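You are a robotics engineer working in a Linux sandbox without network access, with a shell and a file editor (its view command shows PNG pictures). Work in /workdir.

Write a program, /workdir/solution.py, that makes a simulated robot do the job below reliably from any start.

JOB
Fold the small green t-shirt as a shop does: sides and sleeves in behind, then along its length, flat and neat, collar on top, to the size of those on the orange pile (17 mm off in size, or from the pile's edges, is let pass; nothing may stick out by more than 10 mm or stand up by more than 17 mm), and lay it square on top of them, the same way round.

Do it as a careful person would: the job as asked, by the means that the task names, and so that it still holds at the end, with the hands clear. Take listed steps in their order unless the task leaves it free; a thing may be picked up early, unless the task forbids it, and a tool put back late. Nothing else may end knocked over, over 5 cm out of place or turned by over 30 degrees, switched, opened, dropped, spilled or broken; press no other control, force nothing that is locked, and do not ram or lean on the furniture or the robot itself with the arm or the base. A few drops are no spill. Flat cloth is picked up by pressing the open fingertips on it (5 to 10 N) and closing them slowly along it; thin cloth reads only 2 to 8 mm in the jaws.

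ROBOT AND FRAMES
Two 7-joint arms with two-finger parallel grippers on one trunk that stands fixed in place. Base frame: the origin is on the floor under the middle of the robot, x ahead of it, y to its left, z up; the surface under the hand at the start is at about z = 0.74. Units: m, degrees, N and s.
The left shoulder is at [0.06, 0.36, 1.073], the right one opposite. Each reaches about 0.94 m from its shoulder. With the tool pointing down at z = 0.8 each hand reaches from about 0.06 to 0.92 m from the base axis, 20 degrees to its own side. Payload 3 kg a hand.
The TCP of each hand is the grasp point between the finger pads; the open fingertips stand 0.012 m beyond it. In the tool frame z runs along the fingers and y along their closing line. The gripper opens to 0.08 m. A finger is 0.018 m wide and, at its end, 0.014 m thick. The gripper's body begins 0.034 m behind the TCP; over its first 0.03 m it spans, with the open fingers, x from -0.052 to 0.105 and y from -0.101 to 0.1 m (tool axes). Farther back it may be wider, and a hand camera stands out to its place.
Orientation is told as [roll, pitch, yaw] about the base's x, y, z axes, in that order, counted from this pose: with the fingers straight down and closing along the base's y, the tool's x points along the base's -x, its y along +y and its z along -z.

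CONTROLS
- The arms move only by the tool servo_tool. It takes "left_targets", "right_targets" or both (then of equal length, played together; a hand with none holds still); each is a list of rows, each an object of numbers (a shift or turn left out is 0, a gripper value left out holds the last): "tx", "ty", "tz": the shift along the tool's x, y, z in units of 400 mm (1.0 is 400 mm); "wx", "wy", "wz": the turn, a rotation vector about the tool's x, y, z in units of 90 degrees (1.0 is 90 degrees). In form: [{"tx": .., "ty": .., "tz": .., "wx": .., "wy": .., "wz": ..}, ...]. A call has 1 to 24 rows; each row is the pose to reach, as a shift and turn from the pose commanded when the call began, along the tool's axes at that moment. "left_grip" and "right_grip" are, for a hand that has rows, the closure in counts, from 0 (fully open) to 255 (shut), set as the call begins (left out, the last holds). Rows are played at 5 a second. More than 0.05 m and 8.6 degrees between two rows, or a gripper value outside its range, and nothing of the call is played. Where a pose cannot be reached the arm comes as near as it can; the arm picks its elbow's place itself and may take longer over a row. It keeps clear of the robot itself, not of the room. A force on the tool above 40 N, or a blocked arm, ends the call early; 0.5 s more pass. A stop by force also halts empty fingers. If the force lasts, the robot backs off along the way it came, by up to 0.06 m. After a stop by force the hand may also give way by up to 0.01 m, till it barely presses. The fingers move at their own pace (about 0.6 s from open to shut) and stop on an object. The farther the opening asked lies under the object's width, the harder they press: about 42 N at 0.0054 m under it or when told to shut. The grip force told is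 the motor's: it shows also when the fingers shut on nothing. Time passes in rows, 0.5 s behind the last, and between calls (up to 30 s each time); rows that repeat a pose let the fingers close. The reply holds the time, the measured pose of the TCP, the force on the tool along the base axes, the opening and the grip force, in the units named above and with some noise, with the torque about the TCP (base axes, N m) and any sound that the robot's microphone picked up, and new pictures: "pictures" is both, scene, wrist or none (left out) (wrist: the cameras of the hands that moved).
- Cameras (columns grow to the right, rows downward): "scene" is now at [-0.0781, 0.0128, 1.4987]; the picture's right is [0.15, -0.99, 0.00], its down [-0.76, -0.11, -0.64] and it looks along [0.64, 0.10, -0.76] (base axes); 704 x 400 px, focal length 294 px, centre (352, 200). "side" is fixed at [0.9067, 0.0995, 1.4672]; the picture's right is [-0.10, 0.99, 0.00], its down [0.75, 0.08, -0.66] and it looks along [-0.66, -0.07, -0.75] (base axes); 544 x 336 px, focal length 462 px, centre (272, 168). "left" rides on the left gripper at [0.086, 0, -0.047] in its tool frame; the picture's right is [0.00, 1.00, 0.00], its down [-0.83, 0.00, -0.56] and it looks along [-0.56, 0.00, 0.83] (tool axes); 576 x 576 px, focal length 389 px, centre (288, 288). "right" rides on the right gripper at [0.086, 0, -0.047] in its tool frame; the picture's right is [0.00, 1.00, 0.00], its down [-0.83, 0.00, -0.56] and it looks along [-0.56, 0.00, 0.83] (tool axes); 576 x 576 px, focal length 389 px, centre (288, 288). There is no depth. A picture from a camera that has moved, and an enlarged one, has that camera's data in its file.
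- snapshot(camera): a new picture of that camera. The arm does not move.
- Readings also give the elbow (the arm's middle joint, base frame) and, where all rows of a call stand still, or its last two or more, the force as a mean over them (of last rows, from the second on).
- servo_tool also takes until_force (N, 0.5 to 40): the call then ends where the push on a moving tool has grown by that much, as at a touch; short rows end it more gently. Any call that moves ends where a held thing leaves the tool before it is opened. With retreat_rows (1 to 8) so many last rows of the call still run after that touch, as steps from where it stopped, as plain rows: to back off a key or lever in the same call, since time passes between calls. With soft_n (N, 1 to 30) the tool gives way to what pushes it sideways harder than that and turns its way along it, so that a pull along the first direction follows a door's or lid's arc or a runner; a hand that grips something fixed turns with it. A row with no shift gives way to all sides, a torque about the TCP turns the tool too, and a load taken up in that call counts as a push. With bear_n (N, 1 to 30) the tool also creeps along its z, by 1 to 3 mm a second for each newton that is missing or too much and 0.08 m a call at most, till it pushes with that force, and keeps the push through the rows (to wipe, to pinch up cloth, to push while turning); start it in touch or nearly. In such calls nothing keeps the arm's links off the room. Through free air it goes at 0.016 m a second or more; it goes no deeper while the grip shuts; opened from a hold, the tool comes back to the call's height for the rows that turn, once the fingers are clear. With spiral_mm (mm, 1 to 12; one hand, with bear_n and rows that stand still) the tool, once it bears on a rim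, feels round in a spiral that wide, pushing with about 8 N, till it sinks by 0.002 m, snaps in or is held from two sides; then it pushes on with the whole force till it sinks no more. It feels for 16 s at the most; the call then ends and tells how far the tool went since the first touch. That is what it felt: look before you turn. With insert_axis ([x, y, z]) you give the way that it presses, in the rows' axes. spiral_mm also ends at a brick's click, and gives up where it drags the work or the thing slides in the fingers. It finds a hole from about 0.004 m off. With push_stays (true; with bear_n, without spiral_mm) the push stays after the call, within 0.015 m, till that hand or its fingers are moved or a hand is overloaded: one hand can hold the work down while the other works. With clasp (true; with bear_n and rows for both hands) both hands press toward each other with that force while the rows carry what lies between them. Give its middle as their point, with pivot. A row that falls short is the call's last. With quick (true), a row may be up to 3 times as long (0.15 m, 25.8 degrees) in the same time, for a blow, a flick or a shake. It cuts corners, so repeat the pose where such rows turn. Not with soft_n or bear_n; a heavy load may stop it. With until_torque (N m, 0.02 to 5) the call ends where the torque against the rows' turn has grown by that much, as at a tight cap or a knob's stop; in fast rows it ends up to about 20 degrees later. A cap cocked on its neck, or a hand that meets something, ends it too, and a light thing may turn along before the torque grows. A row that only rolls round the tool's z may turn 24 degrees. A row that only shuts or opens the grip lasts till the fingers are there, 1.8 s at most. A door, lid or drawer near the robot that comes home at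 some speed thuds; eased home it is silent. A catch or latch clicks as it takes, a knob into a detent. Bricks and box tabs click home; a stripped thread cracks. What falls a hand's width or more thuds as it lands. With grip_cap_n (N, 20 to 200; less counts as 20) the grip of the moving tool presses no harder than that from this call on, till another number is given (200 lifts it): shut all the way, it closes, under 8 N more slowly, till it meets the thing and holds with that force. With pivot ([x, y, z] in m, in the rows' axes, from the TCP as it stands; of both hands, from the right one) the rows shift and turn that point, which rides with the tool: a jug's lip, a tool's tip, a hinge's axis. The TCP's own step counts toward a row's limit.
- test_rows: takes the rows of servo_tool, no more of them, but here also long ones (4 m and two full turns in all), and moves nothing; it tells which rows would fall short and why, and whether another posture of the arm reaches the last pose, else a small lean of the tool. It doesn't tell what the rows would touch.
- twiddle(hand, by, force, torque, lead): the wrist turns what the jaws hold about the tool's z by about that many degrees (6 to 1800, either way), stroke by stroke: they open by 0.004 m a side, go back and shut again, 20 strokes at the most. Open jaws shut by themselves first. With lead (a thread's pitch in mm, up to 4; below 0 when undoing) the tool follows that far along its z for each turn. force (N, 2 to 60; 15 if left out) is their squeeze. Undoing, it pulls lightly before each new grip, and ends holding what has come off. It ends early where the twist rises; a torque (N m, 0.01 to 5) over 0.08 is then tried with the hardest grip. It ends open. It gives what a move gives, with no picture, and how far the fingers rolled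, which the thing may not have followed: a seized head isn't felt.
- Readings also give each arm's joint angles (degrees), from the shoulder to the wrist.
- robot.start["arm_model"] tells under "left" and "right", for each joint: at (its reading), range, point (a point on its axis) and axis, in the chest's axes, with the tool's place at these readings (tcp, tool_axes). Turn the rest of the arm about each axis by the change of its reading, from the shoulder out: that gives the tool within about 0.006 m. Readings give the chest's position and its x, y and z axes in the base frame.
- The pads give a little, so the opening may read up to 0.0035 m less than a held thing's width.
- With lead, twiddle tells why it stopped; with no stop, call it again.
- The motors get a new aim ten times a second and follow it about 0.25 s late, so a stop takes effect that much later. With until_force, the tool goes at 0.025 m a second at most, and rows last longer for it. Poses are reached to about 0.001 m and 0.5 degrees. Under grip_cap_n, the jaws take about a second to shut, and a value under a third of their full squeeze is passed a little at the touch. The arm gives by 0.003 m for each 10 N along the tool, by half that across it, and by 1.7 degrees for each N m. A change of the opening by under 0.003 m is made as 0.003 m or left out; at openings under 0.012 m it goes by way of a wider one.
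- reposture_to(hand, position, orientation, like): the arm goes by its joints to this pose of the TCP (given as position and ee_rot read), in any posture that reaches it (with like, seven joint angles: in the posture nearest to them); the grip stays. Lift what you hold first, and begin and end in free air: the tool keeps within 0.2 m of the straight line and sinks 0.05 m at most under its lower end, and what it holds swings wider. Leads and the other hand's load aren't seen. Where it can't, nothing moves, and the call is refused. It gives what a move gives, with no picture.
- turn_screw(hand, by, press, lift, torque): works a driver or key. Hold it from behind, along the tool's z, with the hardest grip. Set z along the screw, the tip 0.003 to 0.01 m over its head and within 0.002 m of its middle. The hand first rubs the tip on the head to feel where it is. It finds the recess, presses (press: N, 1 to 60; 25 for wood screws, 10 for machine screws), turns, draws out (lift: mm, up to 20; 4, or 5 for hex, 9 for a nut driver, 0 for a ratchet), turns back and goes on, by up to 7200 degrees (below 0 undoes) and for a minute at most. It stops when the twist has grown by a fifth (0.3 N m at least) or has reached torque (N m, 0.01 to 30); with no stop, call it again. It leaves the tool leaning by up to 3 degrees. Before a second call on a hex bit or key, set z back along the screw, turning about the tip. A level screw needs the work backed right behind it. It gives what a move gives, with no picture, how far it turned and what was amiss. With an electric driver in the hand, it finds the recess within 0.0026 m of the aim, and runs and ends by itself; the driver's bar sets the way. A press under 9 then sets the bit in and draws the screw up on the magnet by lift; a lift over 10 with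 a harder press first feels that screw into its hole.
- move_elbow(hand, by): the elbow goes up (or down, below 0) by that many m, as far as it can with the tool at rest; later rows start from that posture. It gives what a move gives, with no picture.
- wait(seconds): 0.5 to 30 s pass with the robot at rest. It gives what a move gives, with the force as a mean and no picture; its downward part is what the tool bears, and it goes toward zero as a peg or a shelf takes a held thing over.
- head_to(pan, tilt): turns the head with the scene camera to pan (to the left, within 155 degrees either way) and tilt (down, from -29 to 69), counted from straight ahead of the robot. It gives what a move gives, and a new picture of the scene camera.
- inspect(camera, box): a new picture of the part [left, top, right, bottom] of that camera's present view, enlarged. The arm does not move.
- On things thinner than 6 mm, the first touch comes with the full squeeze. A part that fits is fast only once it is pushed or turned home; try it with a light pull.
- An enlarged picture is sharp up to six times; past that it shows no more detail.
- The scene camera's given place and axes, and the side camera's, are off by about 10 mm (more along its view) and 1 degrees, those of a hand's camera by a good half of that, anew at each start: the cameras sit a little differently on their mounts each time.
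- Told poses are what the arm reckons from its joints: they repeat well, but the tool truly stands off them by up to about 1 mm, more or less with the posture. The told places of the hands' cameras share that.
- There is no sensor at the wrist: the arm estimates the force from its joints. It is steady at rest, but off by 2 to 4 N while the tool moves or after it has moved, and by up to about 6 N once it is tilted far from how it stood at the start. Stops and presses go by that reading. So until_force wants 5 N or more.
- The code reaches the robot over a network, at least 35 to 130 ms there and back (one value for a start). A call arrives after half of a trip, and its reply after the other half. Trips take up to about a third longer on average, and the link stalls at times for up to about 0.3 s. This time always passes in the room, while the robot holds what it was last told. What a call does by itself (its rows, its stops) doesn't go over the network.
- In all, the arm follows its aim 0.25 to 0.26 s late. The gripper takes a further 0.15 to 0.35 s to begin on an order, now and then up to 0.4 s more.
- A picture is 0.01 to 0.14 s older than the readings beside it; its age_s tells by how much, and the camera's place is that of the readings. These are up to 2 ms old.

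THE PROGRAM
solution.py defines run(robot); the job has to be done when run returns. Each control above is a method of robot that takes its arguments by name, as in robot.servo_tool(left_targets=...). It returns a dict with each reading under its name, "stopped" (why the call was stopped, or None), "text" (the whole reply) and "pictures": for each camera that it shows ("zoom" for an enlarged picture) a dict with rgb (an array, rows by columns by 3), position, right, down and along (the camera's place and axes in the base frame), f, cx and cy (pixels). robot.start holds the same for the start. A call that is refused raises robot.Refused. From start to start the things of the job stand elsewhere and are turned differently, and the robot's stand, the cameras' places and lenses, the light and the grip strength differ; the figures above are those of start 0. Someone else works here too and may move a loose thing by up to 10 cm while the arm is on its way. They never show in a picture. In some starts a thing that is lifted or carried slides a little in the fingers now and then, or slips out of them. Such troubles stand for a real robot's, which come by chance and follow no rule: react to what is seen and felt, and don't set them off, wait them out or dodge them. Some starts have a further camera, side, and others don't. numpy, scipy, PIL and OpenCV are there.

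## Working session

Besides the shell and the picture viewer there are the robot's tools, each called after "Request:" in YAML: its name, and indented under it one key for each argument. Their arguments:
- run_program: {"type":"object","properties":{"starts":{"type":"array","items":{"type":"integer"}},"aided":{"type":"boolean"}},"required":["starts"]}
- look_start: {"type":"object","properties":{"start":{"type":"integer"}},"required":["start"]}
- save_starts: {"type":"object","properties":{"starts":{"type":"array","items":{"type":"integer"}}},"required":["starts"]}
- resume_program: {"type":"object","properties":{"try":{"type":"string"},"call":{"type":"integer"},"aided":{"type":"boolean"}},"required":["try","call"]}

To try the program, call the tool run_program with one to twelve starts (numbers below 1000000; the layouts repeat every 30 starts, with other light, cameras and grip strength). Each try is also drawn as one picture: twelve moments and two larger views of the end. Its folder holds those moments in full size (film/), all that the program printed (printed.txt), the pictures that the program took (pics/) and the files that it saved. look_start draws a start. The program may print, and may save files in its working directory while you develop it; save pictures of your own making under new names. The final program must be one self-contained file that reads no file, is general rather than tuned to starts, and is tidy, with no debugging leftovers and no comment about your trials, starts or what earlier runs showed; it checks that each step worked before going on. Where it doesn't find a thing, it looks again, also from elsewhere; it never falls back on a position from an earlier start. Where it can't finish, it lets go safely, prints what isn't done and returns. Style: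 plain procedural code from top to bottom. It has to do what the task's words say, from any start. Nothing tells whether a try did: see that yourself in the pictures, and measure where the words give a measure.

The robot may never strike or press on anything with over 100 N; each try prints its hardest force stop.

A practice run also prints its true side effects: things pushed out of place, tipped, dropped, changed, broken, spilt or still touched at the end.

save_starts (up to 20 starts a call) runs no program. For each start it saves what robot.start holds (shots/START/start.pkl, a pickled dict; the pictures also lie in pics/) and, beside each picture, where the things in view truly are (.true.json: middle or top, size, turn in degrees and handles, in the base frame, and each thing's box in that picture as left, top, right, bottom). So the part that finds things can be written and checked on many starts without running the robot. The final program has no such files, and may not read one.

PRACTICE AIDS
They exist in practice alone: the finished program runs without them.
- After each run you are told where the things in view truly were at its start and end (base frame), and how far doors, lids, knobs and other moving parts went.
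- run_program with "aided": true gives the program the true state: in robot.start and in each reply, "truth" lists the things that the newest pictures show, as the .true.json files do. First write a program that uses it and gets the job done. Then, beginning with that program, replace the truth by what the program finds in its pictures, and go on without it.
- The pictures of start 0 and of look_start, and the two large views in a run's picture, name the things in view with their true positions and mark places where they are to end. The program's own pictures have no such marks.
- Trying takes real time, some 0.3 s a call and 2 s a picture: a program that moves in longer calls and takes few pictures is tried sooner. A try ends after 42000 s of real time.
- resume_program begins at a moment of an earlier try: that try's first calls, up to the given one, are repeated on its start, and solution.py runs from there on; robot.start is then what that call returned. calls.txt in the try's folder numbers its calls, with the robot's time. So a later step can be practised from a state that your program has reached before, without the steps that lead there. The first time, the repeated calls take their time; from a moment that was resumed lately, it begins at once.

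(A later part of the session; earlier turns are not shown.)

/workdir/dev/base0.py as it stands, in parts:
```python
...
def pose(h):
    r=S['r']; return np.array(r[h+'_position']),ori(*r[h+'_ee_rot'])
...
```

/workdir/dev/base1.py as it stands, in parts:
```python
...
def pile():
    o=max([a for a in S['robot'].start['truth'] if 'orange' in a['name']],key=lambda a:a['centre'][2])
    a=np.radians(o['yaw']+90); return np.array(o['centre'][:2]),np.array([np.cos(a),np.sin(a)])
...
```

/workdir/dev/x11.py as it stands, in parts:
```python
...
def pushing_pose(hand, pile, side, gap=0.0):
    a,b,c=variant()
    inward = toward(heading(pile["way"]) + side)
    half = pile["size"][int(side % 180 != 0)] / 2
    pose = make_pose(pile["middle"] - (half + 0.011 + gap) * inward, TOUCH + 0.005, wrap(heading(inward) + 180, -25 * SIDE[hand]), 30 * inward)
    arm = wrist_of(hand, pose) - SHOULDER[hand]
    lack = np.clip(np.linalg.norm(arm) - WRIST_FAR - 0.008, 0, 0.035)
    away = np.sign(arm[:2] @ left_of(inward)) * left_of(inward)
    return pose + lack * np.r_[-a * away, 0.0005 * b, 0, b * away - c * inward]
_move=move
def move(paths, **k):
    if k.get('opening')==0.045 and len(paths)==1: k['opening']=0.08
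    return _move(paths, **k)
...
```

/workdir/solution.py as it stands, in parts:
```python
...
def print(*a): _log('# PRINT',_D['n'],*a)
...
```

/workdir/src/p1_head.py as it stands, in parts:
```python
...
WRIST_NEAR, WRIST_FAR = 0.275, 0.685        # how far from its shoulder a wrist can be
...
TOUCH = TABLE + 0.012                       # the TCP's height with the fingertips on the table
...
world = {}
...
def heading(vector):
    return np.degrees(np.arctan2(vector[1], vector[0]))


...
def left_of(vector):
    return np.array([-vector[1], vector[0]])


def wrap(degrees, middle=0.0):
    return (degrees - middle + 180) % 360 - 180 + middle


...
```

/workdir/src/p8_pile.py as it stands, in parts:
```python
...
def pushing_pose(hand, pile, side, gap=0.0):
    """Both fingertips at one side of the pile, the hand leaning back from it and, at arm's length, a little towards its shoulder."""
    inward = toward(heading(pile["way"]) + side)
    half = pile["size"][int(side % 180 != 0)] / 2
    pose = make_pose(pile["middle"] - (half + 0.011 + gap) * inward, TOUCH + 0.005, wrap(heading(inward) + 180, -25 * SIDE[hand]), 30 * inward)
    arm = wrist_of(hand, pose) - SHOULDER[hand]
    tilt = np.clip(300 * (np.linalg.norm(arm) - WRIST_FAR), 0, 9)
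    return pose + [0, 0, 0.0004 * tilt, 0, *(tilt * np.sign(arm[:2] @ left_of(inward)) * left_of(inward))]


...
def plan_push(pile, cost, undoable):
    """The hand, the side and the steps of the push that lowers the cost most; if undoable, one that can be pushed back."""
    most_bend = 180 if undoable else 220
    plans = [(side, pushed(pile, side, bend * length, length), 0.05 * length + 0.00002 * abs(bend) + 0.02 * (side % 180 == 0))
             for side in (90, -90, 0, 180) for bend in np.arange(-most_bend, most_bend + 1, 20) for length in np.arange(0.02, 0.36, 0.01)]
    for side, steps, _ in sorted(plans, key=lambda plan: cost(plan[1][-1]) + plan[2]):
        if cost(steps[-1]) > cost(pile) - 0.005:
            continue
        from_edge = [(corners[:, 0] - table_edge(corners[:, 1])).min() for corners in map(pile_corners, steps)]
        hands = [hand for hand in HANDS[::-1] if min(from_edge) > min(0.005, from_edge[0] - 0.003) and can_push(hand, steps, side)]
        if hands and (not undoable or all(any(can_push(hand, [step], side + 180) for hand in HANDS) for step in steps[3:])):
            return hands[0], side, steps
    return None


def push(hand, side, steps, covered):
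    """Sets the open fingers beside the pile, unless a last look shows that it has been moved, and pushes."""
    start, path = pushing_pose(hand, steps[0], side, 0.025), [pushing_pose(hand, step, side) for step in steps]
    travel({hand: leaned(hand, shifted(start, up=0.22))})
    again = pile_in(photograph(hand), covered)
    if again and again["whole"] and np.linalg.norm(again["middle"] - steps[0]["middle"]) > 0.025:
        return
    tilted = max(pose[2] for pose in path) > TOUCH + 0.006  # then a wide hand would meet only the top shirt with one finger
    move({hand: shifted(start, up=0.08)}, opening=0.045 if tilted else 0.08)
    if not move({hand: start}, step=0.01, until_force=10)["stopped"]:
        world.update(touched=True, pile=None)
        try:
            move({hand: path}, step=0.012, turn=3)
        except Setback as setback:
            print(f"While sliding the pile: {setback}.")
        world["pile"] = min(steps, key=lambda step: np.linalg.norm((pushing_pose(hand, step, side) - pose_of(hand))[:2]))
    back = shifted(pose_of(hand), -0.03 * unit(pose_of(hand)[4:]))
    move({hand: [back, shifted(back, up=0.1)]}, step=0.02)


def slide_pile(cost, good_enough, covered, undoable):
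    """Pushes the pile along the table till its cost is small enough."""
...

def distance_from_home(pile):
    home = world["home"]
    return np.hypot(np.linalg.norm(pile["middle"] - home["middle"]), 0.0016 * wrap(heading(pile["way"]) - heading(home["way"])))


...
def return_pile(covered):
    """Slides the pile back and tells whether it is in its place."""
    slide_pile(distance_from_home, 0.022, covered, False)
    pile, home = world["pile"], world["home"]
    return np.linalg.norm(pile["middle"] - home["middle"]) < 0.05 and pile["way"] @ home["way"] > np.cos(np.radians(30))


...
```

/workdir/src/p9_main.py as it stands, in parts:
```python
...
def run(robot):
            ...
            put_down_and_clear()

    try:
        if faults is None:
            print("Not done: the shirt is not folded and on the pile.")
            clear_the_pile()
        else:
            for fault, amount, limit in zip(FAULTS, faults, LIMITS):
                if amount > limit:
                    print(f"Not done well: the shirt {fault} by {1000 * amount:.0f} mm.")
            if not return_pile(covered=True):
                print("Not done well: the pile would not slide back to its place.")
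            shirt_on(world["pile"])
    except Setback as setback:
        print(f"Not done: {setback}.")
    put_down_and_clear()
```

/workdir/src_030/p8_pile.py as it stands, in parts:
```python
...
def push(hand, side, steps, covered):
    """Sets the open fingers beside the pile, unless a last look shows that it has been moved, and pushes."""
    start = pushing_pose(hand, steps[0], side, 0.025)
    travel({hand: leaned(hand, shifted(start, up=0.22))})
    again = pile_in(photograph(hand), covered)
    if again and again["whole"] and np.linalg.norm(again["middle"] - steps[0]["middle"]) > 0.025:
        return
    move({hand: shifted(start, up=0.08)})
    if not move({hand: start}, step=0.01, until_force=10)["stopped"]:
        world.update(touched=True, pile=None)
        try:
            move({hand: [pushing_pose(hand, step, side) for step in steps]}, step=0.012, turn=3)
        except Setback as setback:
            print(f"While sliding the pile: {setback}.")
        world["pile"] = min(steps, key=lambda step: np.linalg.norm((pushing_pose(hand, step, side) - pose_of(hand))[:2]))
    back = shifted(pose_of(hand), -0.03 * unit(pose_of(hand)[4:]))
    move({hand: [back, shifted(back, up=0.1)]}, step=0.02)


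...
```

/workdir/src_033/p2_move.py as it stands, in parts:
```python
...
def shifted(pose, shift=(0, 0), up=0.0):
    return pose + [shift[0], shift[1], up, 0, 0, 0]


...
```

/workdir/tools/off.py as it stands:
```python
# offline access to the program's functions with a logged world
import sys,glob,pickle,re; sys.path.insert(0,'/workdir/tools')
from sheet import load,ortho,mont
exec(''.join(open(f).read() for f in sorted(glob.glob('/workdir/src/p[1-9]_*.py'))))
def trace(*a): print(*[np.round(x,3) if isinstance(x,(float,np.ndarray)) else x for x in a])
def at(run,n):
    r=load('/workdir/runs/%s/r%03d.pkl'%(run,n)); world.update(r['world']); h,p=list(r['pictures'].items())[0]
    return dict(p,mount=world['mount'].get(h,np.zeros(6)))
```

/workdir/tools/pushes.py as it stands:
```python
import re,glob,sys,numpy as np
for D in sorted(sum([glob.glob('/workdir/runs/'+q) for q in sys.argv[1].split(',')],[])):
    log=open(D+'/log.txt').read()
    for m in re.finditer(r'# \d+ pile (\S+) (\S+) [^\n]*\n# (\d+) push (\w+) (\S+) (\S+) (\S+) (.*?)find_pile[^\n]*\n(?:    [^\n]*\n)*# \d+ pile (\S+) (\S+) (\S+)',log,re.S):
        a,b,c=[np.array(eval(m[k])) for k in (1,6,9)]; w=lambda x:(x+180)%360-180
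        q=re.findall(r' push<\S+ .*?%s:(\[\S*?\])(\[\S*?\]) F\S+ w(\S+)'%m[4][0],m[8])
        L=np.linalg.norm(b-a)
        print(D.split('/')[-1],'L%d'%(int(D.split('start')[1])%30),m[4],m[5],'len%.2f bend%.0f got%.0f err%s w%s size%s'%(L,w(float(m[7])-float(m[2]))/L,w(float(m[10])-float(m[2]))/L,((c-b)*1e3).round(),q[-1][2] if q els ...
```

Request:
run_program:
  starts: [704,734,764,794,716,746,776,806]
  aided: true

```text
start 704: the program ran to its end; ended at 215 s after 114 calls; force stops 0; side effects: none; picture: runs/034_start704/film.png
truly, at the start (base frame, m): small green t-shirt middle [0.703, 0.078, 0.766], its own corners (two of the hem, then the upper outer ends) [[0.717, 0.064, 0.741], [0.709, 0.131, 0.741], [0.703, 0.173, 0.745], [0.734, -0.016, 0.741]], the middle of its top edge [0.749, 0.183, 0.741], 24% lying open; folded orange t-shirt middle [0.8, -0.365, 0.771], turned -104.0 degrees; folded orange t-shirt middle [0.81, -0.365, 0.75], turned -107.0 degrees
truly, at the end (base frame, m): small green t-shirt middle [0.845, -0.166, 0.755], its own corners (two of the hem, then the upper outer ends) [[0.832, -0.116, 0.741], [0.788, -0.067, 0.741], [0.781, -0.012, 0.746], [0.828, -0.273, 0.76]], the middle of its top edge [0.959, -0.135, 0.742], 38% lying open; folded orange t-shirt middle [0.789, -0.371, 0.771], turned -108.0 degrees; folded orange t-shirt middle [0.799, -0.371, 0.75], turned -110.0 degrees

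start 734: the program ran to its end; ended at 232 s after 122 calls; force stops 0; side effects: none; picture: runs/034_start734/film.png
truly, at the start (base frame, m): small green t-shirt middle [0.703, 0.078, 0.766], its own corners (two of the hem, then the upper outer ends) [[0.717, 0.064, 0.741], [0.709, 0.131, 0.741], [0.703, 0.173, 0.745], [0.734, -0.016, 0.741]], the middle of its top edge [0.749, 0.183, 0.741], 24% lying open
truly, at the end (base frame, m): small green t-shirt middle [0.819, -0.099, 0.755], its own corners (two of the hem, then the upper outer ends) [[0.796, -0.045, 0.741], [0.745, -0.002, 0.741], [0.756, 0.056, 0.744], [0.838, -0.255, 0.751]], the middle of its top edge [0.927, -0.052, 0.742], 41% lying open; folded orange t-shirt middle [0.805, -0.351, 0.771], turned -101.0 degrees; folded orange t-shirt middle [0.819, -0.359, 0.75], turned -103.0 degrees

start 764: the program ran to its end; ended at 115 s after 68 calls; force stops 0; side effects: none; picture: runs/034_start764/film.png
truly, at the start (base frame, m): small green t-shirt middle [0.703, 0.078, 0.766], its own corners (two of the hem, then the upper outer ends) [[0.717, 0.064, 0.741], [0.709, 0.131, 0.741], [0.703, 0.173, 0.745], [0.734, -0.016, 0.741]], the middle of its top edge [0.749, 0.183, 0.741], 24% lying open; folded orange t-shirt middle [0.8, -0.365, 0.771], turned -104.0 degrees; folded orange t-shirt middle [0.81, -0.365, 0.75], turned -107.0 degrees
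truly, at the end (base frame, m): small green t-shirt middle [0.705, 0.076, 0.763], its own corners (two of the hem, then the upper outer ends) [[0.717, 0.064, 0.741], [0.709, 0.131, 0.741], [0.703, 0.172, 0.746], [0.733, -0.017, 0.741]], the middle of its top edge [0.749, 0.182, 0.742], 25% lying open; folded orange t-shirt middle [0.843, -0.353, 0.771], turned -91.0 degrees; folded orange t-shirt middle [0.856, -0.353, 0.75], turned -93.0 degrees

start 794: the program ran to its end; ended at 148 s after 84 calls; force stops 0; side effects: none; picture: runs/034_start794/film.png
truly, at the start (base frame, m): small green t-shirt middle [0.703, 0.078, 0.766], its own corners (two of the hem, then the upper outer ends) [[0.717, 0.064, 0.741], [0.709, 0.131, 0.741], [0.703, 0.173, 0.745], [0.734, -0.016, 0.741]], the middle of its top edge [0.749, 0.183, 0.741], 24% lying open; folded orange t-shirt middle [0.8, -0.365, 0.771], turned -104.0 degrees; folded orange t-shirt middle [0.81, -0.365, 0.75], turned -107.0 degrees
truly, at the end (base frame, m): small green t-shirt middle [0.841, -0.165, 0.757], its own corners (two of the hem, then the upper outer ends) [[0.832, -0.12, 0.741], [0.798, -0.062, 0.741], [0.78, -0.023, 0.744], [0.843, -0.267, 0.747]], the middle of its top edge [0.949, -0.14, 0.742], 34% lying open; folded orange t-shirt middle [0.796, -0.355, 0.771], turned -108.0 degrees; folded orange t-shirt middle [0.805, -0.357, 0.75], turned -111.0 degrees

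start 716: the program ran to its end; ended at 241 s after 125 calls; force stops 0; side effects: none; picture: runs/034_start716/film.png
truly, at the start (base frame, m): small green t-shirt middle [0.702, -0.003, 0.766], its own corners (two of the hem, then the upper outer ends) [[0.721, -0.007, 0.741], [0.679, 0.045, 0.741], [0.653, 0.078, 0.745], [0.778, -0.067, 0.741]], the middle of its top edge [0.686, 0.111, 0.741], 24% lying open; folded orange t-shirt middle [0.713, -0.231, 0.771], turned -110.0 degrees; folded orange t-shirt middle [0.723, -0.228, 0.75], turned -113.0 degrees
truly, at the end (base frame, m): small green t-shirt middle [0.74, 0.014, 0.756], its own corners (two of the hem, then the upper outer ends) [[0.735, 0.055, 0.741], [0.698, 0.112, 0.741], [0.68, 0.146, 0.75], [0.795, -0.151, 0.741]], the middle of its top edge [0.824, 0.075, 0.742], 35% lying open; folded orange t-shirt middle [0.739, -0.246, 0.771], turned -110.0 degrees; folded orange t-shirt middle [0.751, -0.247, 0.75], turned -111.0 degrees

start 746: the program ran to its end; ended at 170 s after 96 calls; force stops 0; side effects: none; picture: runs/034_start746/film.png
truly, at the start (base frame, m): small green t-shirt middle [0.702, -0.003, 0.766], its own corners (two of the hem, then the upper outer ends) [[0.721, -0.007, 0.741], [0.679, 0.046, 0.741], [0.653, 0.078, 0.745], [0.778, -0.066, 0.741]], the middle of its top edge [0.686, 0.111, 0.741], 24% lying open; folded orange t-shirt middle [0.713, -0.23, 0.771], turned -110.0 degrees; folded orange t-shirt middle [0.723, -0.227, 0.75], turned -113.0 degrees
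truly, at the end (base frame, m): small green t-shirt middle [0.678, 0.09, 0.76], its own corners (two of the hem, then the upper outer ends) [[0.697, 0.093, 0.741], [0.647, 0.137, 0.741], [0.617, 0.166, 0.746], [0.764, 0.013, 0.741]], the middle of its top edge [0.647, 0.204, 0.741], 26% lying open; folded orange t-shirt middle [0.737, -0.233, 0.771], turned -106.0 degrees; folded orange t-shirt middle [0.749, -0.236, 0.75], turned -108.0 degrees

start 776: the program ran to its end; ended at 267 s after 142 calls; force stops 0; side effects: tee pile was pushed out of place; picture: runs/034_start776/film.png
truly, at the start (base frame, m): small green t-shirt middle [0.702, -0.003, 0.766], its own corners (two of the hem, then the upper outer ends) [[0.721, -0.007, 0.741], [0.679, 0.046, 0.741], [0.653, 0.078, 0.745], [0.778, -0.066, 0.741]], the middle of its top edge [0.686, 0.111, 0.741], 24% lying open; folded orange t-shirt middle [0.713, -0.23, 0.771], turned -110.0 degrees; folded orange t-shirt middle [0.723, -0.227, 0.75], turned -113.0 degrees
truly, at the end (base frame, m): small green t-shirt middle [0.69, 0.001, 0.758], its own corners (two of the hem, then the upper outer ends) [[0.698, 0.019, 0.741], [0.63, 0.017, 0.741], [0.59, 0.02, 0.747], [0.818, 0.021, 0.741]], the middle of its top edge [0.587, 0.065, 0.742], 27% lying open; folded orange t-shirt middle [0.79, -0.23, 0.771], turned -92.0 degrees; folded orange t-shirt middle [0.804, -0.228, 0.75], turned -93.0 degrees

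start 806: the program ran to its end; ended at 183 s after 103 calls; force stops 0; side effects: none; picture: runs/034_start806/film.png
truly, at the start (base frame, m): small green t-shirt middle [0.702, -0.003, 0.766], its own corners (two of the hem, then the upper outer ends) [[0.721, -0.007, 0.741], [0.679, 0.046, 0.741], [0.653, 0.078, 0.745], [0.778, -0.066, 0.741]], the middle of its top edge [0.686, 0.111, 0.741], 24% lying open; folded orange t-shirt middle [0.713, -0.23, 0.771], turned -110.0 degrees; folded orange t-shirt middle [0.723, -0.227, 0.75], turned -113.0 degrees
truly, at the end (base frame, m): small green t-shirt middle [0.673, 0.104, 0.759], its own corners (two of the hem, then the upper outer ends) [[0.689, 0.107, 0.741], [0.644, 0.157, 0.741], [0.618, 0.189, 0.746], [0.755, 0.015, 0.741]], the middle of its top edge [0.662, 0.214, 0.741], 26% lying open; folded orange t-shirt middle [0.733, -0.241, 0.771], turned -108.0 degrees; folded orange t-shirt middle [0.746, -0.242, 0.75], turned -109.0 degrees
```

```bash
cd /workdir; python tools/pushes.py '034_*'; grep -h -E 'home|PRINT' runs/034_*/log.txt | head -60
```

```text
034_start704 L14 right 90 len0.22 bend184 got188 err[-5. -2.] w0.0801 size[0.2256,0.187] 
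034_start704 L14 right -90 len0.22 bend-183 got-167 err[-3.  2.] w0.0801 size[0.227,0.1861] ret
034_start704 L14 right 90 len0.22 bend184 got189 err[-1. -2.] w0.0801 size[0.2289,0.187] 
034_start704 L14 right -90 len0.22 bend-184 got-236 err[-25.  -8.] w0.0801 size[0.2293,0.1897] ret
034_start704 L14 right 0 len0.03 bend100 got167 err[-7.  1.] w0.0801 size[0.2263,0.1892] ret
034_start704 L14 right 90 len0.22 bend184 got177 err[6. 4.] w0.0801 size[0.2268,0.1874] 
034_start704 L14 right -90 len0.22 bend-184 got-222 err[-23.  -6.] w0.0801 size[0.2271,0.1891] ret
034_start716 L26 right 90 len0.13 bend181 got203 err[ 7. -1.] w0.0799 size[0.2256,0.188] 
034_start716 L26 left -90 len0.11 bend-161 got6 err[  6. 109.] w0.0799 size[0.226,0.1875] ret
034_start716 L26 right -90 len0.13 bend-222 got-195 err[6. 5.] w0.0799 size[0.2253,0.1897] ret
034_start716 L26 right 90 len0.13 bend181 got197 err[ 3. -3.] w0.0799 size[0.2265,0.19] 
034_start716 L26 left -90 len0.11 bend-140 got-150 err[-4.  0.] w0.0799 size[0.226,0.1899] ret
034_start716 L26 right 90 len0.14 bend181 got199 err[12. -1.] w0.0799 size[0.2267,0.1903] 
034_start716 L26 right -90 len0.02 bend180 got-140 err[ 0. -8.] w0.0799 size[0.2274,0.1897] 
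034_start716 L26 right -90 len0.13 bend-222 got-265 err[-14.  -3.] w0.0799 size[0.2282,0.1868] ret
034_start734 L14 right 90 len0.22 bend184 got194 err[ 0. -3.] w0.08 size[0.2263,0.1866] 
034_start734 L14 right -90 len0.22 bend-184 got-185 err[-0.  1.] w0.08 size[0.2258,0.1871] ret
034_start734 L14 right 90 len0.22 bend183 got173 err[3. 2.] w0.08 size[0.2265,0.1896] 
034_start734 L14 right -90 len0.22 bend-184 got-235 err[-28.  -5.] w0.08 size[0.2262,0.1878] ret
034_start734 L14 right 90 len0.27 bend186 got148 err[27. 18.] w0.08 size[0.2274,0.1881] 
034_start734 L14 right 90 len0.03 bend160 got254 err[1. 1.] w0.08 size[0.2277,0.1886] 
034_start734 L14 left -90 len0.07 bend200 got112 err[-13. -12.] w0.08 size[0.2301,0.1869] ret
034_start746 L26 right 90 len0.13 bend181 got203 err[ 6. -3.] w0.08 size[0.224,0.1866] 
034_start746 L26 right -90 len0.13 bend-222 got-4 err[ 16. 128.] w0.08 size[0.2248,0.1858] ret
034_start746 L26 right -90 len0.13 bend-222 got-192 err[ 4. -0.] w0.08 size[0.2255,0.1861] ret
034_start746 L26 right 90 len0.13 bend181 got208 err[ 1. -4.] w0.08 size[0.2252,0.1868] 
034_start746 L26 right -90 len0.13 bend-222 got-196 err[3. 2.] w0.08 size[0.2264,0.1861] ret
034_start746 L26 right 90 len0.13 bend181 got198 err[ 0. -2.] w0.08 size[0.2252,0.1868] 
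034_start746 L26 right -90 len0.13 bend-222 got-193 err[2. 2.] w0.08 size[0.2271,0.186] ret
034_start764 L14 right 90 len0.22 bend184 got192 err[ 4. -2.] w0.0801 size[0.2283,0.1857] 
034_start764 L14 right -90 len0.22 bend-162 got-166 err[3. 1.] w0.0801 size[0.2266,0.1868] ret
034_start764 L14 right 90 len0.15 bend182 got198 err[ 5. -1.] w0.0801 size[0.2285,0.1858] 
034_start764 L14 right -90 len0.14 bend-141 got-137 err[ 3. -0.] w0.0801 size[0.229,0.186] ret
034_start776 L26 right 90 len0.13 bend181 got200 err[ 5. -1.] w0.0799 size[0.2246,0.187] 
034_start776 L26 right -90 len0.13 bend-222 got4 err[ 18. 128.] w0.0799 size[0.2251,0.1863] ret
034_start776 L26 right -90 len0.13 bend-222 got-223 err[ 4. -4.] w0.0799 size[0.2261,0.1865] ret
034_start776 L26 right 90 len0.14 bend181 got200 err[ 2. -0.] w0.0799 size[0.2256,0.1876] 
034_start776 L26 left -90 len0.02 bend180 got-23 err[-4. 20.] w0.0799 size[0.2262,0.1867] 
034_start776 L26 right -90 len0.12 bend-222 got-229 err[ 3. -2.] w0.0799 size[0.2268,0.1867] ret
034_start776 L26 right 90 len0.16 bend182 got191 err[9. 0.] w0.0799 size[0.2258,0.1883] 
034_start776 L26 left -90 len0.04 bend180 got11 err[-11.  38.] w0.0799 size[0.2274,0.1866] 
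034_start776 L26 right -90 len0.11 bend-201 got-189 err[-3.  5.] w0.0799 size[0.2293,0.1862] ret
034_start794 L14 right 90 len0.22 bend183 got198 err[-1. -3.] w0.08 size[0.2274,0.1863] 
034_start794 L14 right -90 len0.22 bend-184 got-177 err[-4.  2.] w0.08 size[0.228,0.1866] ret
034_start794 L14 right 90 len0.22 bend183 got191 err[-0. -2.] w0.08 size[0.2293,0.1869] 
034_start794 L14 right -90 len0.21 bend-205 got-260 err[-21.  -6.] w0.08 size[0.2293,0.1873] ret
034_start794 L14 right 0 len0.02 bend40 got77 err[-7.  3.] w0.08 size[0.2261,0.1893] ret
034_start806 L26 right 90 len0.13 bend181 got210 err[ 5. -2.] w0.08 size[0.2247,0.187] 
034_start806 L26 right -90 len0.13 bend-222 got-8 err[ 13. 129.] w0.08 size[0.2247,0.1873] ret
034_start806 L26 right -90 len0.13 bend-222 got-202 err[ 3. -2.] w0.08 size[0.2257,0.1867] ret
034_start806 L26 right 90 len0.13 bend181 got209 err[-1. -3.] w0.08 size[0.2258,0.1873] 
034_start806 L26 right -90 len0.13 bend-222 got-207 err[2. 2.] w0.08 size[0.2263,0.1873] ret
034_start806 L26 right 90 len0.13 bend181 got207 err[ 2. -4.] w0.08 size[0.2271,0.1876] 
034_start806 L26 right -90 len0.13 bend-222 got3 err[ 12. 128.] w0.08 size[0.2269,0.1873] ret
# 42 home True 0.0078 [-0.001,0.0004] 4.803
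# 80 home True 0.004 [-0.0033,0.0018] 0.9394
# 114 home True 0.0131 [-0.01,-0.0052] -4.083
# 54 home True 0.0151 [0.0146,0.0025] 2.114
# 82 home True 0.022 [0.0183,-0.011] 3.162
# 125 home True 0.0315 [0.0266,-0.0168] 0.5802
# 44 home True 0.0097 [0.0087,-0.0019] 2.326
# 66 home True 0.0201 [-0.0142,-0.0073] -7.633
# PRINT 102 the pile would not slide into both hands' reach
# 122 home True 0.0154 [0.0061,0.0135] 2.704
# 56 home True 0.0126 [0.0123,-0.0023] 1.301
# 76 home True 0.0203 [0.0197,-0.0027] 2.326
# 96 home True 0.0254 [0.0244,-0.0032] 4.071
# 44 home True 0.0229 [0.0215,0.0004] 4.893
# PRINT 54 the pile would not slide into both hands' reach
# 64 home True 0.0503 [0.0436,0.0104] 14.35
# PRINT 66 the pile would not slide into both hands' reach
# 68 home True 0.0504 [0.0436,0.0104] 14.35
# 54 home True 0.0118 [0.0105,-0.0041] -2.296
# 96 home True 0.0321 [0.0301,-0.0111] 1.096
# 142 home False 0.0827 [0.0773,0.0003] 18.33
# 42 home True 0.009 [0.0052,-0.0009] 4.57
# 80 home True 0.0133 [-0.0034,0.0108] -4.339
# PRINT 82 the pile would not slide into both hands' reach
# 84 home True 0.0117 [-0.0034,0.01] -3.264
# 56 home True 0.0116 [0.0109,-0.0035] 0.9633
# 76 home True 0.0146 [0.0139,-0.0045] 0.705
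# 103 home True 0.0238 [0.0205,-0.0114] 2.439
```

```bash
cd /workdir && python - <<'E'
def sub(f,a,b):
    s=open(f).read(); assert s.count(a)==1,(f,a,s.count(a)); open(f,'w').write(s.replace(a,b))
f='src/p8_pile.py'
sub(f,'''    """Both fingertips at one side of the pile, the hand leaning back from it and, at arm's length, a little towards its shoulder."""''',
'''    """Both fingertips at one side of the pile, the hand leaning back from it.

    At arm's length the hand stands a little nearer its shoulder, tilts that way and leans back less.
    """''')
sub(f,'''    tilt = np.clip(300 * (np.linalg.norm(arm) - WRIST_FAR), 0, 9)
    return pose + [0, 0, 0.0004 * tilt, 0, *(tilt * np.sign(arm[:2] @ left_of(inward)) * left_of(inward))]
''','''    away = np.sign(arm[:2] @ left_of(inward)) * left_of(inward)
    stretched = np.interp(np.linalg.norm(arm) - WRIST_FAR, (0.008, 0.048), (0, 1))
    return pose + stretched * np.r_[-0.012 * away, 0.003, 0, 5 * away - 9.5 * inward]
''')
sub(f,'''    tilted = max(pose[2] for pose in path) > TOUCH + 0.006  # then a wide hand would meet only the top shirt with one finger
    move({hand: shifted(start, up=0.08)}, opening=0.045 if tilted else 0.08)
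''','''    move({hand: shifted(start, up=0.08)})
''')
sub(f,'180 if undoable else 220','180 if undoable else 240')
sub(f,'''def distance_from_home(pile):
    home = world["home"]
    return np.hypot(np.linalg.norm(pile["middle"] - home["middle"]), 0.0016 * wrap(heading(pile["way"]) - heading(home["way"])))
''','''def returning_cost(pile):
    """How far the pile is from its place; too near the robot counts less than too far, where no finger gets behind it."""
    home = world["home"]
    return np.linalg.norm([*(pile["middle"] - home["middle"] + [0.007, 0]), 0.0016 * wrap(heading(pile["way"]) - heading(home["way"]))])
''')
sub(f,'slide_pile(distance_from_home,','slide_pile(returning_cost,')
E
sed -i 's/distance_from_home/returning_cost/g' tools/*.py dev/*.py; python tools/fetchsim.py; python tools/fetchsim.py 1 0.02 | egrep '^(14|26|19)';python tools/fetchsim.py 2 0.02 | egrep '^(14|26|19)'
```

```text
 0 e0.32 (0.54,-0.31,-11) wl[0.42 0.08] y0.11 c0.009 c0.009 | c0.007 | 0.0s
 1 e0.32 (0.63,-0.34, -3) wl[0.42 0.05] y0.11 c0.081 r90>(0.63,-0.25,7) c0.000 | r-90>(0.64,-0.33,-6) c0.014 | 0.4s
 2 e0.27 (0.60,-0.40,-32) wl[0.42 0.05] y0.11 c0.172 r90>(0.64,-0.22,6) c0.000 | r-90>(0.58,-0.41,-38) c0.015 | 0.4s
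 3 e0.27 (0.49,-0.38,-23) wl[0.42 0.05] y0.11 c0.056 r90>(0.51,-0.30,-12) c0.000 | r-90>(0.49,-0.38,-24) c0.011 | 0.4s
 4 e0.32 (0.65,-0.26, 18) wl[0.42 0.13] y0.13 c0.000 c0.000 | c0.007 | 0.0s
 5 e0.37 (0.59,-0.36,-24) wl[0.42 0.05] y0.11 c0.117 r90>(0.63,-0.22,-1) c0.001 | r-90>(0.59,-0.36,-28) c0.008 | 0.4s
 6 e0.42 (0.70,-0.46,-10) wl[0.46 0.05] y0.11 c0.232 r90>(0.67,-0.26,29) c0.000 | r-90>(0.70,-0.46,-14) c0.012 | 0.4s
 7 e0.32 (0.60,-0.43, 13) wl[0.42 0.05] y0.11 c0.080 r90>(0.58,-0.33,15) c0.000 | r-90>(0.61,-0.42,10) c0.023 | 0.3s
 8 e0.42 (0.71,-0.41,-17) wl[0.46 0.05] y0.11 c0.221 r90>(0.70,-0.20,26) c0.000 | r-90>(0.71,-0.41,-24) c0.019 | 0.3s
 9 e0.42 (0.65,-0.34,-15) wl[0.46 0.06] y0.11 c0.124 r90>(0.66,-0.20,8) c0.000 | r-90>(0.65,-0.33,-18) c0.010 | 0.4s
10 e0.42 (0.61,-0.41,-11) wl[0.46 0.05] y0.11 c0.142 r90>(0.61,-0.29,13) c0.000 | r-90>(0.62,-0.42,-12) c0.014 | 0.4s
11 e0.42 (0.62,-0.25, -4) wl[0.46 0.13] y0.13 c0.018 c0.018 | c0.007 | 0.0s
12 e0.27 (0.58,-0.32, 20) wl[0.42 0.08] y0.11 c0.000 c0.000 | c0.007 | 0.0s
13 e0.37 (0.61,-0.35, 19) wl[0.42 0.05] y0.11 c0.019 c0.019 | c0.007 | 0.0s
14 e0.52 (0.80,-0.36,-14) wl[0.54 0.05] y0.15 c0.255 r90>(0.77,-0.15,29) c0.010 | r-90>(0.80,-0.37,-15) c0.004 | 0.4s
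15 e0.37 (0.55,-0.25,  9) wl[0.42 0.13] y0.13 c0.000 c0.000 | c0.007 | 0.0s
16 e0.27 (0.49,-0.47,-18) wl[0.42 0.05] y0.11 c0.121 r90>(0.51,-0.35,4) c0.000 | r-90>(0.50,-0.47,-25) c0.018 | 0.4s
17 e0.32 (0.61,-0.42, 21) wl[0.42 0.05] y0.11 c0.066 r90>(0.58,-0.35,25) c0.000 | r-90>(0.62,-0.42,22) c0.009 | 0.3s
18 e0.32 (0.56,-0.30,-28) wl[0.42 0.11] y0.11 c0.065 r90>(0.60,-0.22,-11) c0.002 | r-90>(0.57,-0.30,-32) c0.017 | 0.3s
19 e0.42 (0.74,-0.35,-15) wl[0.46 0.05] y0.11 c0.196 r90>(0.73,-0.18,18) c0.018 | r-90>(0.74,-0.34,-20) c0.011 | 0.4s
20 e0.37 (0.57,-0.39,-22) wl[0.42 0.05] y0.11 c0.120 r90>(0.59,-0.27,4) c0.000 | r-90>(0.56,-0.39,-27) c0.013 | 0.3s
21 e0.32 (0.65,-0.41,  1) wl[0.42 0.05] y0.11 c0.139 r90>(0.63,-0.29,20) c0.000 | r-90>(0.65,-0.41,-2) c0.011 | 0.3s
22 e0.32 (0.51,-0.41,-24) wl[0.42 0.05] y0.11 c0.101 r90>(0.55,-0.30,-3) c0.000 | r-90>(0.52,-0.42,-29) c0.019 | 0.4s
23 e0.32 (0.52,-0.23, 22) wl[0.42 0.17] y0.17 c0.000 c0.000 | c0.007 | 0.0s
24 e0.37 (0.66,-0.30,-10) wl[0.42 0.08] y0.11 c0.100 r90>(0.67,-0.18,6) c0.000 | r-90>(0.66,-0.31,-13) c0.006 | 0.4s
25 e0.42 (0.70,-0.41,  4) wl[0.46 0.05] y0.11 c0.167 r90>(0.67,-0.28,30) c0.000 | r-90>(0.72,-0.41,-6) c0.026 | 0.6s
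26 e0.42 (0.71,-0.23,-20) wl[0.46 0.17] y0.17 c0.118 r90>(0.73,-0.10,6) c0.014 | r-90>(0.72,-0.23,-25) c0.014 | 0.4s
27 e0.32 (0.59,-0.33, 27) wl[0.42 0.07] y0.11 c0.000 c0.000 | c0.007 | 0.0s
28 e0.37 (0.64,-0.36,  0) wl[0.42 0.05] y0.11 c0.100 r90>(0.63,-0.26,14) c0.000 | r-90>(0.64,-0.36,-3) c0.007 | 0.4s
29 e0.42 (0.67,-0.29,-10) wl[0.46 0.09] y0.11 c0.097 r90>(0.67,-0.17,6) c0.000 | r-90>(0.66,-0.30,-12) c0.012 | 0.4s
14 e0.52 (0.82,-0.36,-14) wl[0.54 0.05] y0.15 c0.269 c0.269 | c0.007 | 0.8s
19 e0.42 (0.72,-0.33,-15) wl[0.46 0.06] y0.11 c0.176 r90>(0.72,-0.17,15) c0.014 | r-90>(0.72,-0.33,-15) c0.007 | 0.4s
26 e0.42 (0.69,-0.23,-20) wl[0.46 0.17] y0.17 c0.101 r90>(0.72,-0.10,5) c0.002 | r-90>(0.70,-0.23,-26) c0.018 | 0.4s
14 e0.52 (0.79,-0.38,-14) wl[0.54 0.05] y0.15 c0.251 r90>(0.76,-0.15,29) c0.018 | r-90>(0.78,-0.38,-21) c0.011 | 0.4s
19 e0.42 (0.74,-0.33,-15) wl[0.46 0.07] y0.11 c0.188 r90>(0.74,-0.17,13) c0.034 | r-90>(0.74,-0.33,-16) c0.003 | 0.8s
26 e0.42 (0.71,-0.21,-20) wl[0.46 0.19] y0.19 c0.106 r90>(0.73,-0.08,3) c0.008 | l-90>(0.72,-0.20,-11) c0.024 | 0.4s
```

```bash
cd /workdir && python tools/att.py '031_*' | cut -c1-260; python tools/att.py '033_*' | cut -c1-260
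```

```text
240:
   A1@32 -esF <95 S: the cloth caught on a finger.>hsFhb strip[182,175,173,169,153] p[216,183] p[213,184] p[213,184] p[225,191] p[233,187] ends[[3,1],[7,-7]] LAID@226[7,1,7] z32 p[232,187]
243:
   A1@34 -esFhb strip[172,170,166,164,149] p[216,175] p[215,175] > p[216,175] p[221,185] p[223,184] ends[[2,2],[9,-2]] LAID@189[9,1,7] z31 > p[219,184]
246:
   A1@34 -eshb strip[172,170,166,158,143] <136 Trying again: miss.> strip[172,170,166,157,145] p[214,172] p[217,173] > p[216,172] p[222,181] p[229,178] ends[[2,0],[0,-5]] LAID@215[5,0,6] z31 > p[231,178]
250:
   A1@32 -ehb strip[175,174,174,163,151] p[220,182] p[218,183] > p[218,183] p[222,189] p[225,188] ends[[1,1],[-3,3]] LAID@180[3,30,6] z30 <180 GIVEUP sticks out by 30 mm.> >
   A2@210 -F <221 S: miss.>-FeFhb strip[181,178,173,158,148] <302 Trying again: a move was stopped: stopped in row 1 (left hand): the force on the tool passed its limit at 55 N (the readings are from after the stop); the commanded pose is now the measured one.
251:
   A1@32 -eh strip[184,182,181,176,162] p[220,186] p[216,188] p[217,187] p[228,200] p[231,200] ends[[7,4],[5,8]] LAID@151[13,0,6] z30 p[231,201]
259:
   A1@34 -eshb strip[174,174,170,162,150] p[214,181] p[213,181] > p[213,181] p[219,187] p[222,183] ends[[-6,8],[14,-6]] LAID@193[14,1,6] z33 > p[223,185]
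386:
   A1@34 -eshb <104 S: a sleeve lies out of reach.>- strip[183,180,172,165,149] p[213,196] p[212,193] > p[213,194] p[221,206] p[224,206] ends[[-6,5],[11,7]] LAID@211[19,1,11] z36 <211 GIVEUP is off the pile's size or edges by 19 mm.> >
   A2@240 -F <249 S: miss.>-FeFehFeFshFt EXC
416:
   A1@34 -esFhhbb strip[174,175,171,164,152] p[218,176] p[216,178] > p[217,178] p[220,187] p[224,186] ends[[1,1],[9,-1]] LAID@211[9,0,6] z30 > p[224,186]
464:
   A1@34 -eshh <105 S: a sleeve lies out of reach.>-shb strip[180,189,178,157,146] <179 GIVEUP is off the pile's width with its sides folded in by 20 mm.>
   A2@188 -eeeF <248 S: an edge of is not where it was expected.>sFeFshF <323 S: a hand fell short of its place.>-F <339 S: a hand fell short of its place.>-Fes EXC
494:
   A1@34 -eshbb strip[175,182,190,184,172] <144 GIVEUP is off the pile's width with its sides folded in by 19 mm.>
   A2@153 -eehFsFhF <244 S: a move was stopped: stopped in row 21 (left hand): the arm was blocked (arm near the other arm); the commanded pose is now the measured one.>-F <260 S: a hand fell short of its place.>-FeFshF <329 S: a move was stopped: stopped in r
524:
   A1@34 -ehhbb strip[165,162,159,153,145] p[202,169] p[203,172] > p[204,172] p[217,193] p[216,191] ends[[-14,7],[20,-9]] LAID@203[20,8,9] z35 <203 GIVEUP is off the pile's size or edges by 20 mm.> >
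   A2@235 -FeeFshF <332 S: a move was stopped: stopped in row 20 (left hand): the arm was blocked (arm near the other arm); the commanded pose is now the measured one.>-F <346 S: a move was stopped: stopped in row 20 (left hand): the arm was blocked (arm near 
554:
   A1@34 -ehb strip[168,178,170,160,147] p[217,187] p[215,187] > p[214,188] p[239,188] p[237,188] ends[[-7,14],[10,0]] LAID@185[14,0,9] z35 > p[237,188]
245:
   A1@32 -ehbb strip[168,170,168,160,141] p[213,172] p[214,173] > p[215,173] p[224,192] p[228,188] ends[[3,-1],[4,-2]] LAID@187[4,0,6] z32 > p[228,189]
247:
   A1@32 -esFhb strip[179,177,175,174,160] p[216,187] p[217,188] > p[218,189] p[228,203] p[231,202] ends[[0,8],[15,-1]] LAID@193[15,13,8] z32 <193 GIVEUP is off the pile's size or edges by 15 mm.> >
   A2@223 -FeFshFthbb EXC
249:
   A1@32 -eshbb strip[170,170,168,161,150] p[214,174] p[216,175] > p[216,175] p[226,184] p[233,183] ends[[-1,8],[9,-3]] LAID@208[9,0,8] z36 > p[233,184]
252:
   A1@32 -esFhbb strip[175,177,172,161,146] p[215,178] p[214,178] p[233,188] p[235,186] ends[[1,10],[-2,2]] LAID@188[12,2,12] z35 p[235,186]
255:
   A1@34 -esFhbb strip[171,172,167,167,145] p[213,174] p[213,174] p[213,174] p[225,183] p[229,182] ends[[1,4],[-3,-1]] LAID@192[4,0,6] z38 p[229,182]
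311:
   A1@32 -eshb strip[184,178,174,157,141] p[210,193] p[211,188] p[211,188] p[224,202] p[228,202] ends[[4,2],[8,5]] LAID@195[13,0,6] z35 p[227,204]
446:
   A1@34 -eshhbb strip[171,171,169,164,149] p[215,175] p[216,178] > p[216,178] p[225,181] p[230,180] ends[[1,4],[-2,-3]] LAID@221[5,0,8] z35 > p[230,180]
476:
   A1@34 -esFhbb strip[172,174,169,162,148] p[215,177] p[215,178] > p[216,177] p[232,190] p[236,191] ends[[3,7],[0,4]] LAID@203[11,0,6] z32 > p[236,192]
584:
   A1@34 -eshbhb <156 The left elbow stays as it is: it found no way there; nothing moved> strip[150,162,170,161,141] p[208,189] p[208,190] > p[208,190] p[223,192] p[228,192] ends[[-5,7],[10,-4]] LAID@245[10,10,7] z34 <245 GIVEUP sticks out by 10 mm.> >
   A2@277 -FeFshFt EXC
614:
   A1@34 -eshbbb strip[163,171,166,153,137] p[215,177] p[214,178] > p[214,178] p[222,193] p[222,192] ends[[-4,1],[9,0]] LAID@208[9,6,7] z31 > <219 Not done: the pile would not slide back to its place.>
644:
   A1@34 -eshbbb strip[166,174,175,150,144] p[213,188] p[213,190] > <180 GIVEUP the pile would not slide into both hands' reach.> > <198 GIVEUP the pile would not slide back to its place.> <209 GIVEUP the pile would not slide back to its place.> <220 GIVEUP th
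674:
   A1@34 -eshbb strip[173,177,165,153,145] p[209,189] p[209,190] > p[209,190] p[243,203] p[232,211] ends[[22,7],[3,10]] LAID@221[29,0,10] z45 <221 GIVEUP is off the pile's size or edges by 29 mm.> > <253 GIVEUP the pile would not slide back to its place.> <264
```

```bash
cd /workdir && ls runs/034_start704 | grep -v pkl; sed -n 1,12p runs/034_start704/calls.txt | cut -c1-400; ls runs/034_start704/pics | head -8; ls runs/033_start245/pics | wc -l; df -h /workdir | tail -1; cat tools/looks.py
```

```text
calls.txt
film
film.png
log.txt
pics
printed.txt
solution.py
1 2.4 s servo_tool
2 2.4 s snapshot
3 5.6 s servo_tool
4 5.7 s snapshot
5 8.2 s servo_tool
6 8.3 s snapshot
7 10.1 s servo_tool
8 10.2 s snapshot
9 12.0 s servo_tool
10 12.1 s snapshot
11 13.9 s servo_tool
12 14.0 s snapshot
000_left.json
000_left.png
000_right.json
000_right.png
000_scene.json
000_scene.png
000_side.json
000_side.png
90
/dev/vda        252G  4.2G   77G   6% /
# looks.py out pat cols width [slice] [half]: top views of the shirt looks only (one row per start)
import sys;sys.path.insert(0,'/workdir/tools')
from sheet import *
out,pat,cols,w=sys.argv[1],sys.argv[2],int(sys.argv[3]),int(sys.argv[4])
sl=eval('slice(%s)'%sys.argv[5]) if len(sys.argv)>5 else slice(None)
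half=float(sys.argv[6]) if len(sys.argv)>6 else 0.29
ims=[];lab=[]
for d in sorted(sum([glob.glob('/workdir/runs/'+q) for q in pat.split(',')],[]),key=lambda s:int(re.findall(r'start(\d+)',s)[0])):
    row=[]; log=open(d+'/log.txt').read()
    for m in re.finditer(r'^# (\d+) (look|fold|strip|packet|laid)\b ?(\S*)',log,re.M):
        n=int(m.group(1)); f=d+'/r%03d.pkl'%n
        if row and row[-1][2]==n: continue
        try: r=load(f)
        except FileNotFoundError: continue
        p=list(r['pictures'].values())[0]
        t=[t for t in r.get('truth') or [] if 'green' in t['name']]
        z=0.746
        if t: mid=t[0]['centre'][:2]; z=t[0]['centre'][2]
        elif m.group(2) in('packet',): mid=eval(m.group(3))
        else: mid=(0.58,0.1)
        im=ortho(p,mid,half,z=z)[...,::-1]; im=np.clip(im*(185/max(np.percentile(im,80),50)),0,255).astype(np.uint8)
        row.append((im,d.split('start')[1]+':%d %s'%(n,m.group(3)[:4] if m.group(2)=='look' else m.group(2))+(' z%.3f'%t[0]['top_z'] if t else ''),n))
    row=row[sl]
    while len(row)%cols and len(row)>1 and cols%len(row): row.append((np.zeros((8,8,3),np.uint8),'',0))
    ims+=[a[0] for a in row];lab+=[a[1] for a in row]
cv2.imwrite(out,mont(ims,cols,w,lab))
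```

```bash
cd /workdir && python - <<'E'
def sub(f,a,b):
    s=open(f).read(); assert s.count(a)==1,(f,a,s.count(a)); open(f,'w').write(s.replace(a,b))
sub('src/p9_main.py','''                if amount > limit:
                    print(f"Not done well: the shirt {fault} by {1000 * amount:.0f} mm.")
''','''                verdict = "Not done well" if amount > limit else "Within the limit"
                print(f"{verdict}: the shirt {fault} by {1000 * amount:.0f} mm.")
''')
E
cat > final.sh <<'E'
#!/bin/bash
cd /workdir; cat src/p[1-9]_*.py | grep -v -E '^\s*trace\(' > solution.py; python -m pyflakes solution.py; python -c "import ast;ast.parse(open('solution.py').read())"; grep -n -i -E 'trace|truth|debug|open\(|start[0-9]|layout|trial' solution.py; wc solution.py; md5sum solution.py; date
E
chmod +x final.sh; ./final.sh; awk 'length>140' solution.py | wc -l; tail -25 solution.py; python tools/dry.py 2>&1 | tail -5
```

```text
 1370  8583 68333 solution.py
19b744f1291012f8456647ce56475d47  solution.py
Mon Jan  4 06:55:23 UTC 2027
6
    for attempt, allowed in enumerate([*np.linspace(AIMS, LIMITS, ATTEMPTS - 1), np.full(3, np.inf)]):
        world["allowed"] = allowed
        try:
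            if attempt:
                persist(clear_the_pile)
            faults = fold_and_lay()
            break
        except Setback as setback:
            print(f"This attempt is given up: {setback}.")
            put_down_and_clear()

    try:
        if faults is None:
            print("Not done: the shirt is not folded and on the pile.")
            clear_the_pile()
        else:
            for fault, amount, limit in zip(FAULTS, faults, LIMITS):
                verdict = "Not done well" if amount > limit else "Within the limit"
                print(f"{verdict}: the shirt {fault} by {1000 * amount:.0f} mm.")
            if not return_pile(covered=True):
                print("Not done well: the pile would not slide back to its place.")
            shirt_on(world["pile"])
    except Setback as setback:
        print(f"Not done: {setback}.")
    put_down_and_clear()
11 e0.42 wl[0.46 0.13] | brush-1: a sleeve lies out of reach  lean0
19 e0.42 wl[0.46 0.05] | return:  0.710 right [ 0.78 -0.22  0.76] lean0
python3.13: No module named pyflakes
```

```bash
cd /workdir && cat > tools/unused.py <<'E'
import ast,sys,builtins,symtable
src=open('/workdir/solution.py').read(); t=ast.parse(src)
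loads={n.id for n in ast.walk(t) if isinstance(n,ast.Name) and isinstance(n.ctx,ast.Load)}
top=symtable.symtable(src,'s','exec'); G={s.get_name() for s in top.get_symbols() if s.is_assigned() or s.is_imported() or s.is_namespace()}
print('unused globals',G-loads-{'run'})
def walk(tb):
    for s in tb.get_symbols():
        if s.is_global() and s.get_name() not in G and not hasattr(builtins,s.get_name()): print('undefined',tb.get_name(),s.get_name())
    for c in tb.get_children(): walk(c)
walk(top)
for f in t.body:
    if isinstance(f,ast.FunctionDef):
        L={n.id for n in ast.walk(f) if isinstance(n,ast.Name) and isinstance(n.ctx,ast.Load)}
        S={n.id for n in ast.walk(f) if isinstance(n,ast.Name) and isinstance(n.ctx,ast.Store)}|{a.arg for a in f.args.args}
        if S-L-{'_'}: print('unused in',f.name,S-L-{'_'})
E
sed -i 's#python -m pyflakes solution.py#python tools/unused.py#' final.sh; ./final.sh; cat tools/dry.py | head -60
```

```text
unused globals set()
 1370  8583 68333 solution.py
19b744f1291012f8456647ce56475d47  solution.py
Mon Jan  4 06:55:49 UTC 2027
# dry.py [dx dy]: runs every step on a kinematic stand-in for all 30 layouts and lists poses out of reach and setbacks
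import os,sys,json,time,io,contextlib; sys.path.insert(0,'/workdir/tools')
exec(open('/workdir/tools/off.py').read())
def trace(*a): pass
edges={}
for d in glob.glob('/workdir/runs/0[12]*_start*'):
    try: m=re.findall(r'survey \w+ \d+ (\[\S*\])',open(d+'/log.txt').read())
    except: continue
    if m: edges[int(d.split('start')[1])%30]=eval(m[-1])[6]
S={}
class Fake:
    class Refused(Exception): pass
    def __init__(s):
        s.p={h:PARK[h][:3].copy() for h in HANDS}; s.R={h:tool_axes(PARK[h]) for h in HANDS}; s.w={h:0.08 for h in HANDS}; s.start=s.rd()
    def rd(s,stopped=None):
        r={'stopped':stopped,'text':'every row is in reach','time':0,'pictures':{h:{} for h in HANDS}}
        for h in HANDS:
            r[h+'_position']=s.p[h]; r[h+'_ee_rot']=Rotation.from_matrix(s.R[h]@FINGERS_DOWN).as_euler('xyz',degrees=True); r[h+'_grip_width']=s.w[h]; r[h+'_joint angles']=[0]*7
        return r
    def servo_tool(s,**k):
        for h in HANDS:
            if h+'_targets' not in k: continue
            if h+'_grip' in k: s.w[h]=max(0.005*('bear_n' in k or 'HOOK' in os.environ),0.08*(1-k[h+'_grip']/255))
            p0,R0=s.p[h],s.R[h]; rows=k[h+'_targets']
            if k.get('until_force')==5: rows=rows[:max(1,int(len(rows)*0.8))]
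            for r in rows:
                p=p0+R0@np.array([r['tx'],r['ty'],r['tz']])*0.4; R=R0@Rotation.from_rotvec(np.array([r['wx'],r['wy'],r['wz']])*90,degrees=True).as_matrix()
                f=R[:,2]; fl=p-0.207*f; ho=SHOULDER[h]-fl; d=np.linalg.norm(fl+0.088*unit(ho-(ho@f)*f)-SHOULDER[h])
                lean=np.degrees(np.arccos(-f[2].clip(-1,1)))
                if d>S['far'][0]: S['far']=(d,h,p.round(2))
                if 0<s.w[h]<0.01: S['lean']=max(S['lean'],lean)
            s.p[h],s.R[h]=p,R
        return s.rd()
    def reposture_to(s,hand,**k): s.p[hand]=PARK[hand][:3].copy(); s.R[hand]=tool_axes(PARK[hand]); return s.rd()
    def test_rows(s,**k): return s.rd()
    def snapshot(s,**k): return s.rd()
def patch(poly):
    m=np.zeros(MAP_SHAPE,np.uint8); cv2.fillPoly(m,[np.round((poly-MAP_ORIGIN)/CELL)[:,::-1].astype(np.int32)],1)
    return dict(biggest_patch(m,np.ones(MAP_SHAPE,bool)),front_up=False)
def flat(collar,v,lim=(1,1),length=1):
    u=left_of(v)*np.sign(left_of(v)[1]); o=np.vstack([HALF_OUTLINE,HALF_OUTLINE[-2:0:-1]*[-1,1]]); o[:,0]=o[:,0].clip(-lim[0],lim[1]); o[:,1]=o[:,1].clip(0,length)
    if lim[0]<1 and length==1: o[o[:,1]>0.4,0]*=0.84
    return patch(collar+o@np.array([u,v])),{'collar':collar,'u':u,'v':v}
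def find_shirt(guess,z=0,height=0.52):
    look_down('left' if guess[1]>0 else 'right',guess,height); return S['shirt']
def shirt_in(p,z):
    r=pose_of('right')[:2]; return patch(r+np.array([[-.05,.1],[.05,.1],[.05,.33],[0,.38],[-.05,.33]]))
def find_pile(covered=False):
    look_down('right',world['pile']['middle'],0.5); return world['pile']
def pile_in(*a): return None
def read_face_down(f=0): return find_shirt(work_line()+[0.21,0]),S['frame']
def step(name,fn):
    S.update(far=(0,),lean=0); msg=''; r=None
    try: r=fn()
    except Setback as e:
        if 'NOMAIN' in globals(): import traceback; print(name,[f.name for f in traceback.extract_tb(e.__traceback__)][3:],pose_of('left').round(3),pose_of('right').round(3))
        msg=str(e); world['robot'].__init__(); world['reading']=world['robot'].start; world['yaw']={h:PARK[h][3] for h in HANDS}
    if S['far'][0]>WRIST_FAR+0.024 or msg or S['lean']>66: S['o']+=' | %s: %s %s lean%d'%(name,msg,'%.3f %s %s'%S['far'] if S['far'][0]>WRIST_FAR+0.024 else '',S['lean'])
    return r
D=np.array([float(a) for a in sys.argv[1:3]]) if len(sys.argv)>2 else np.zeros(2)
```

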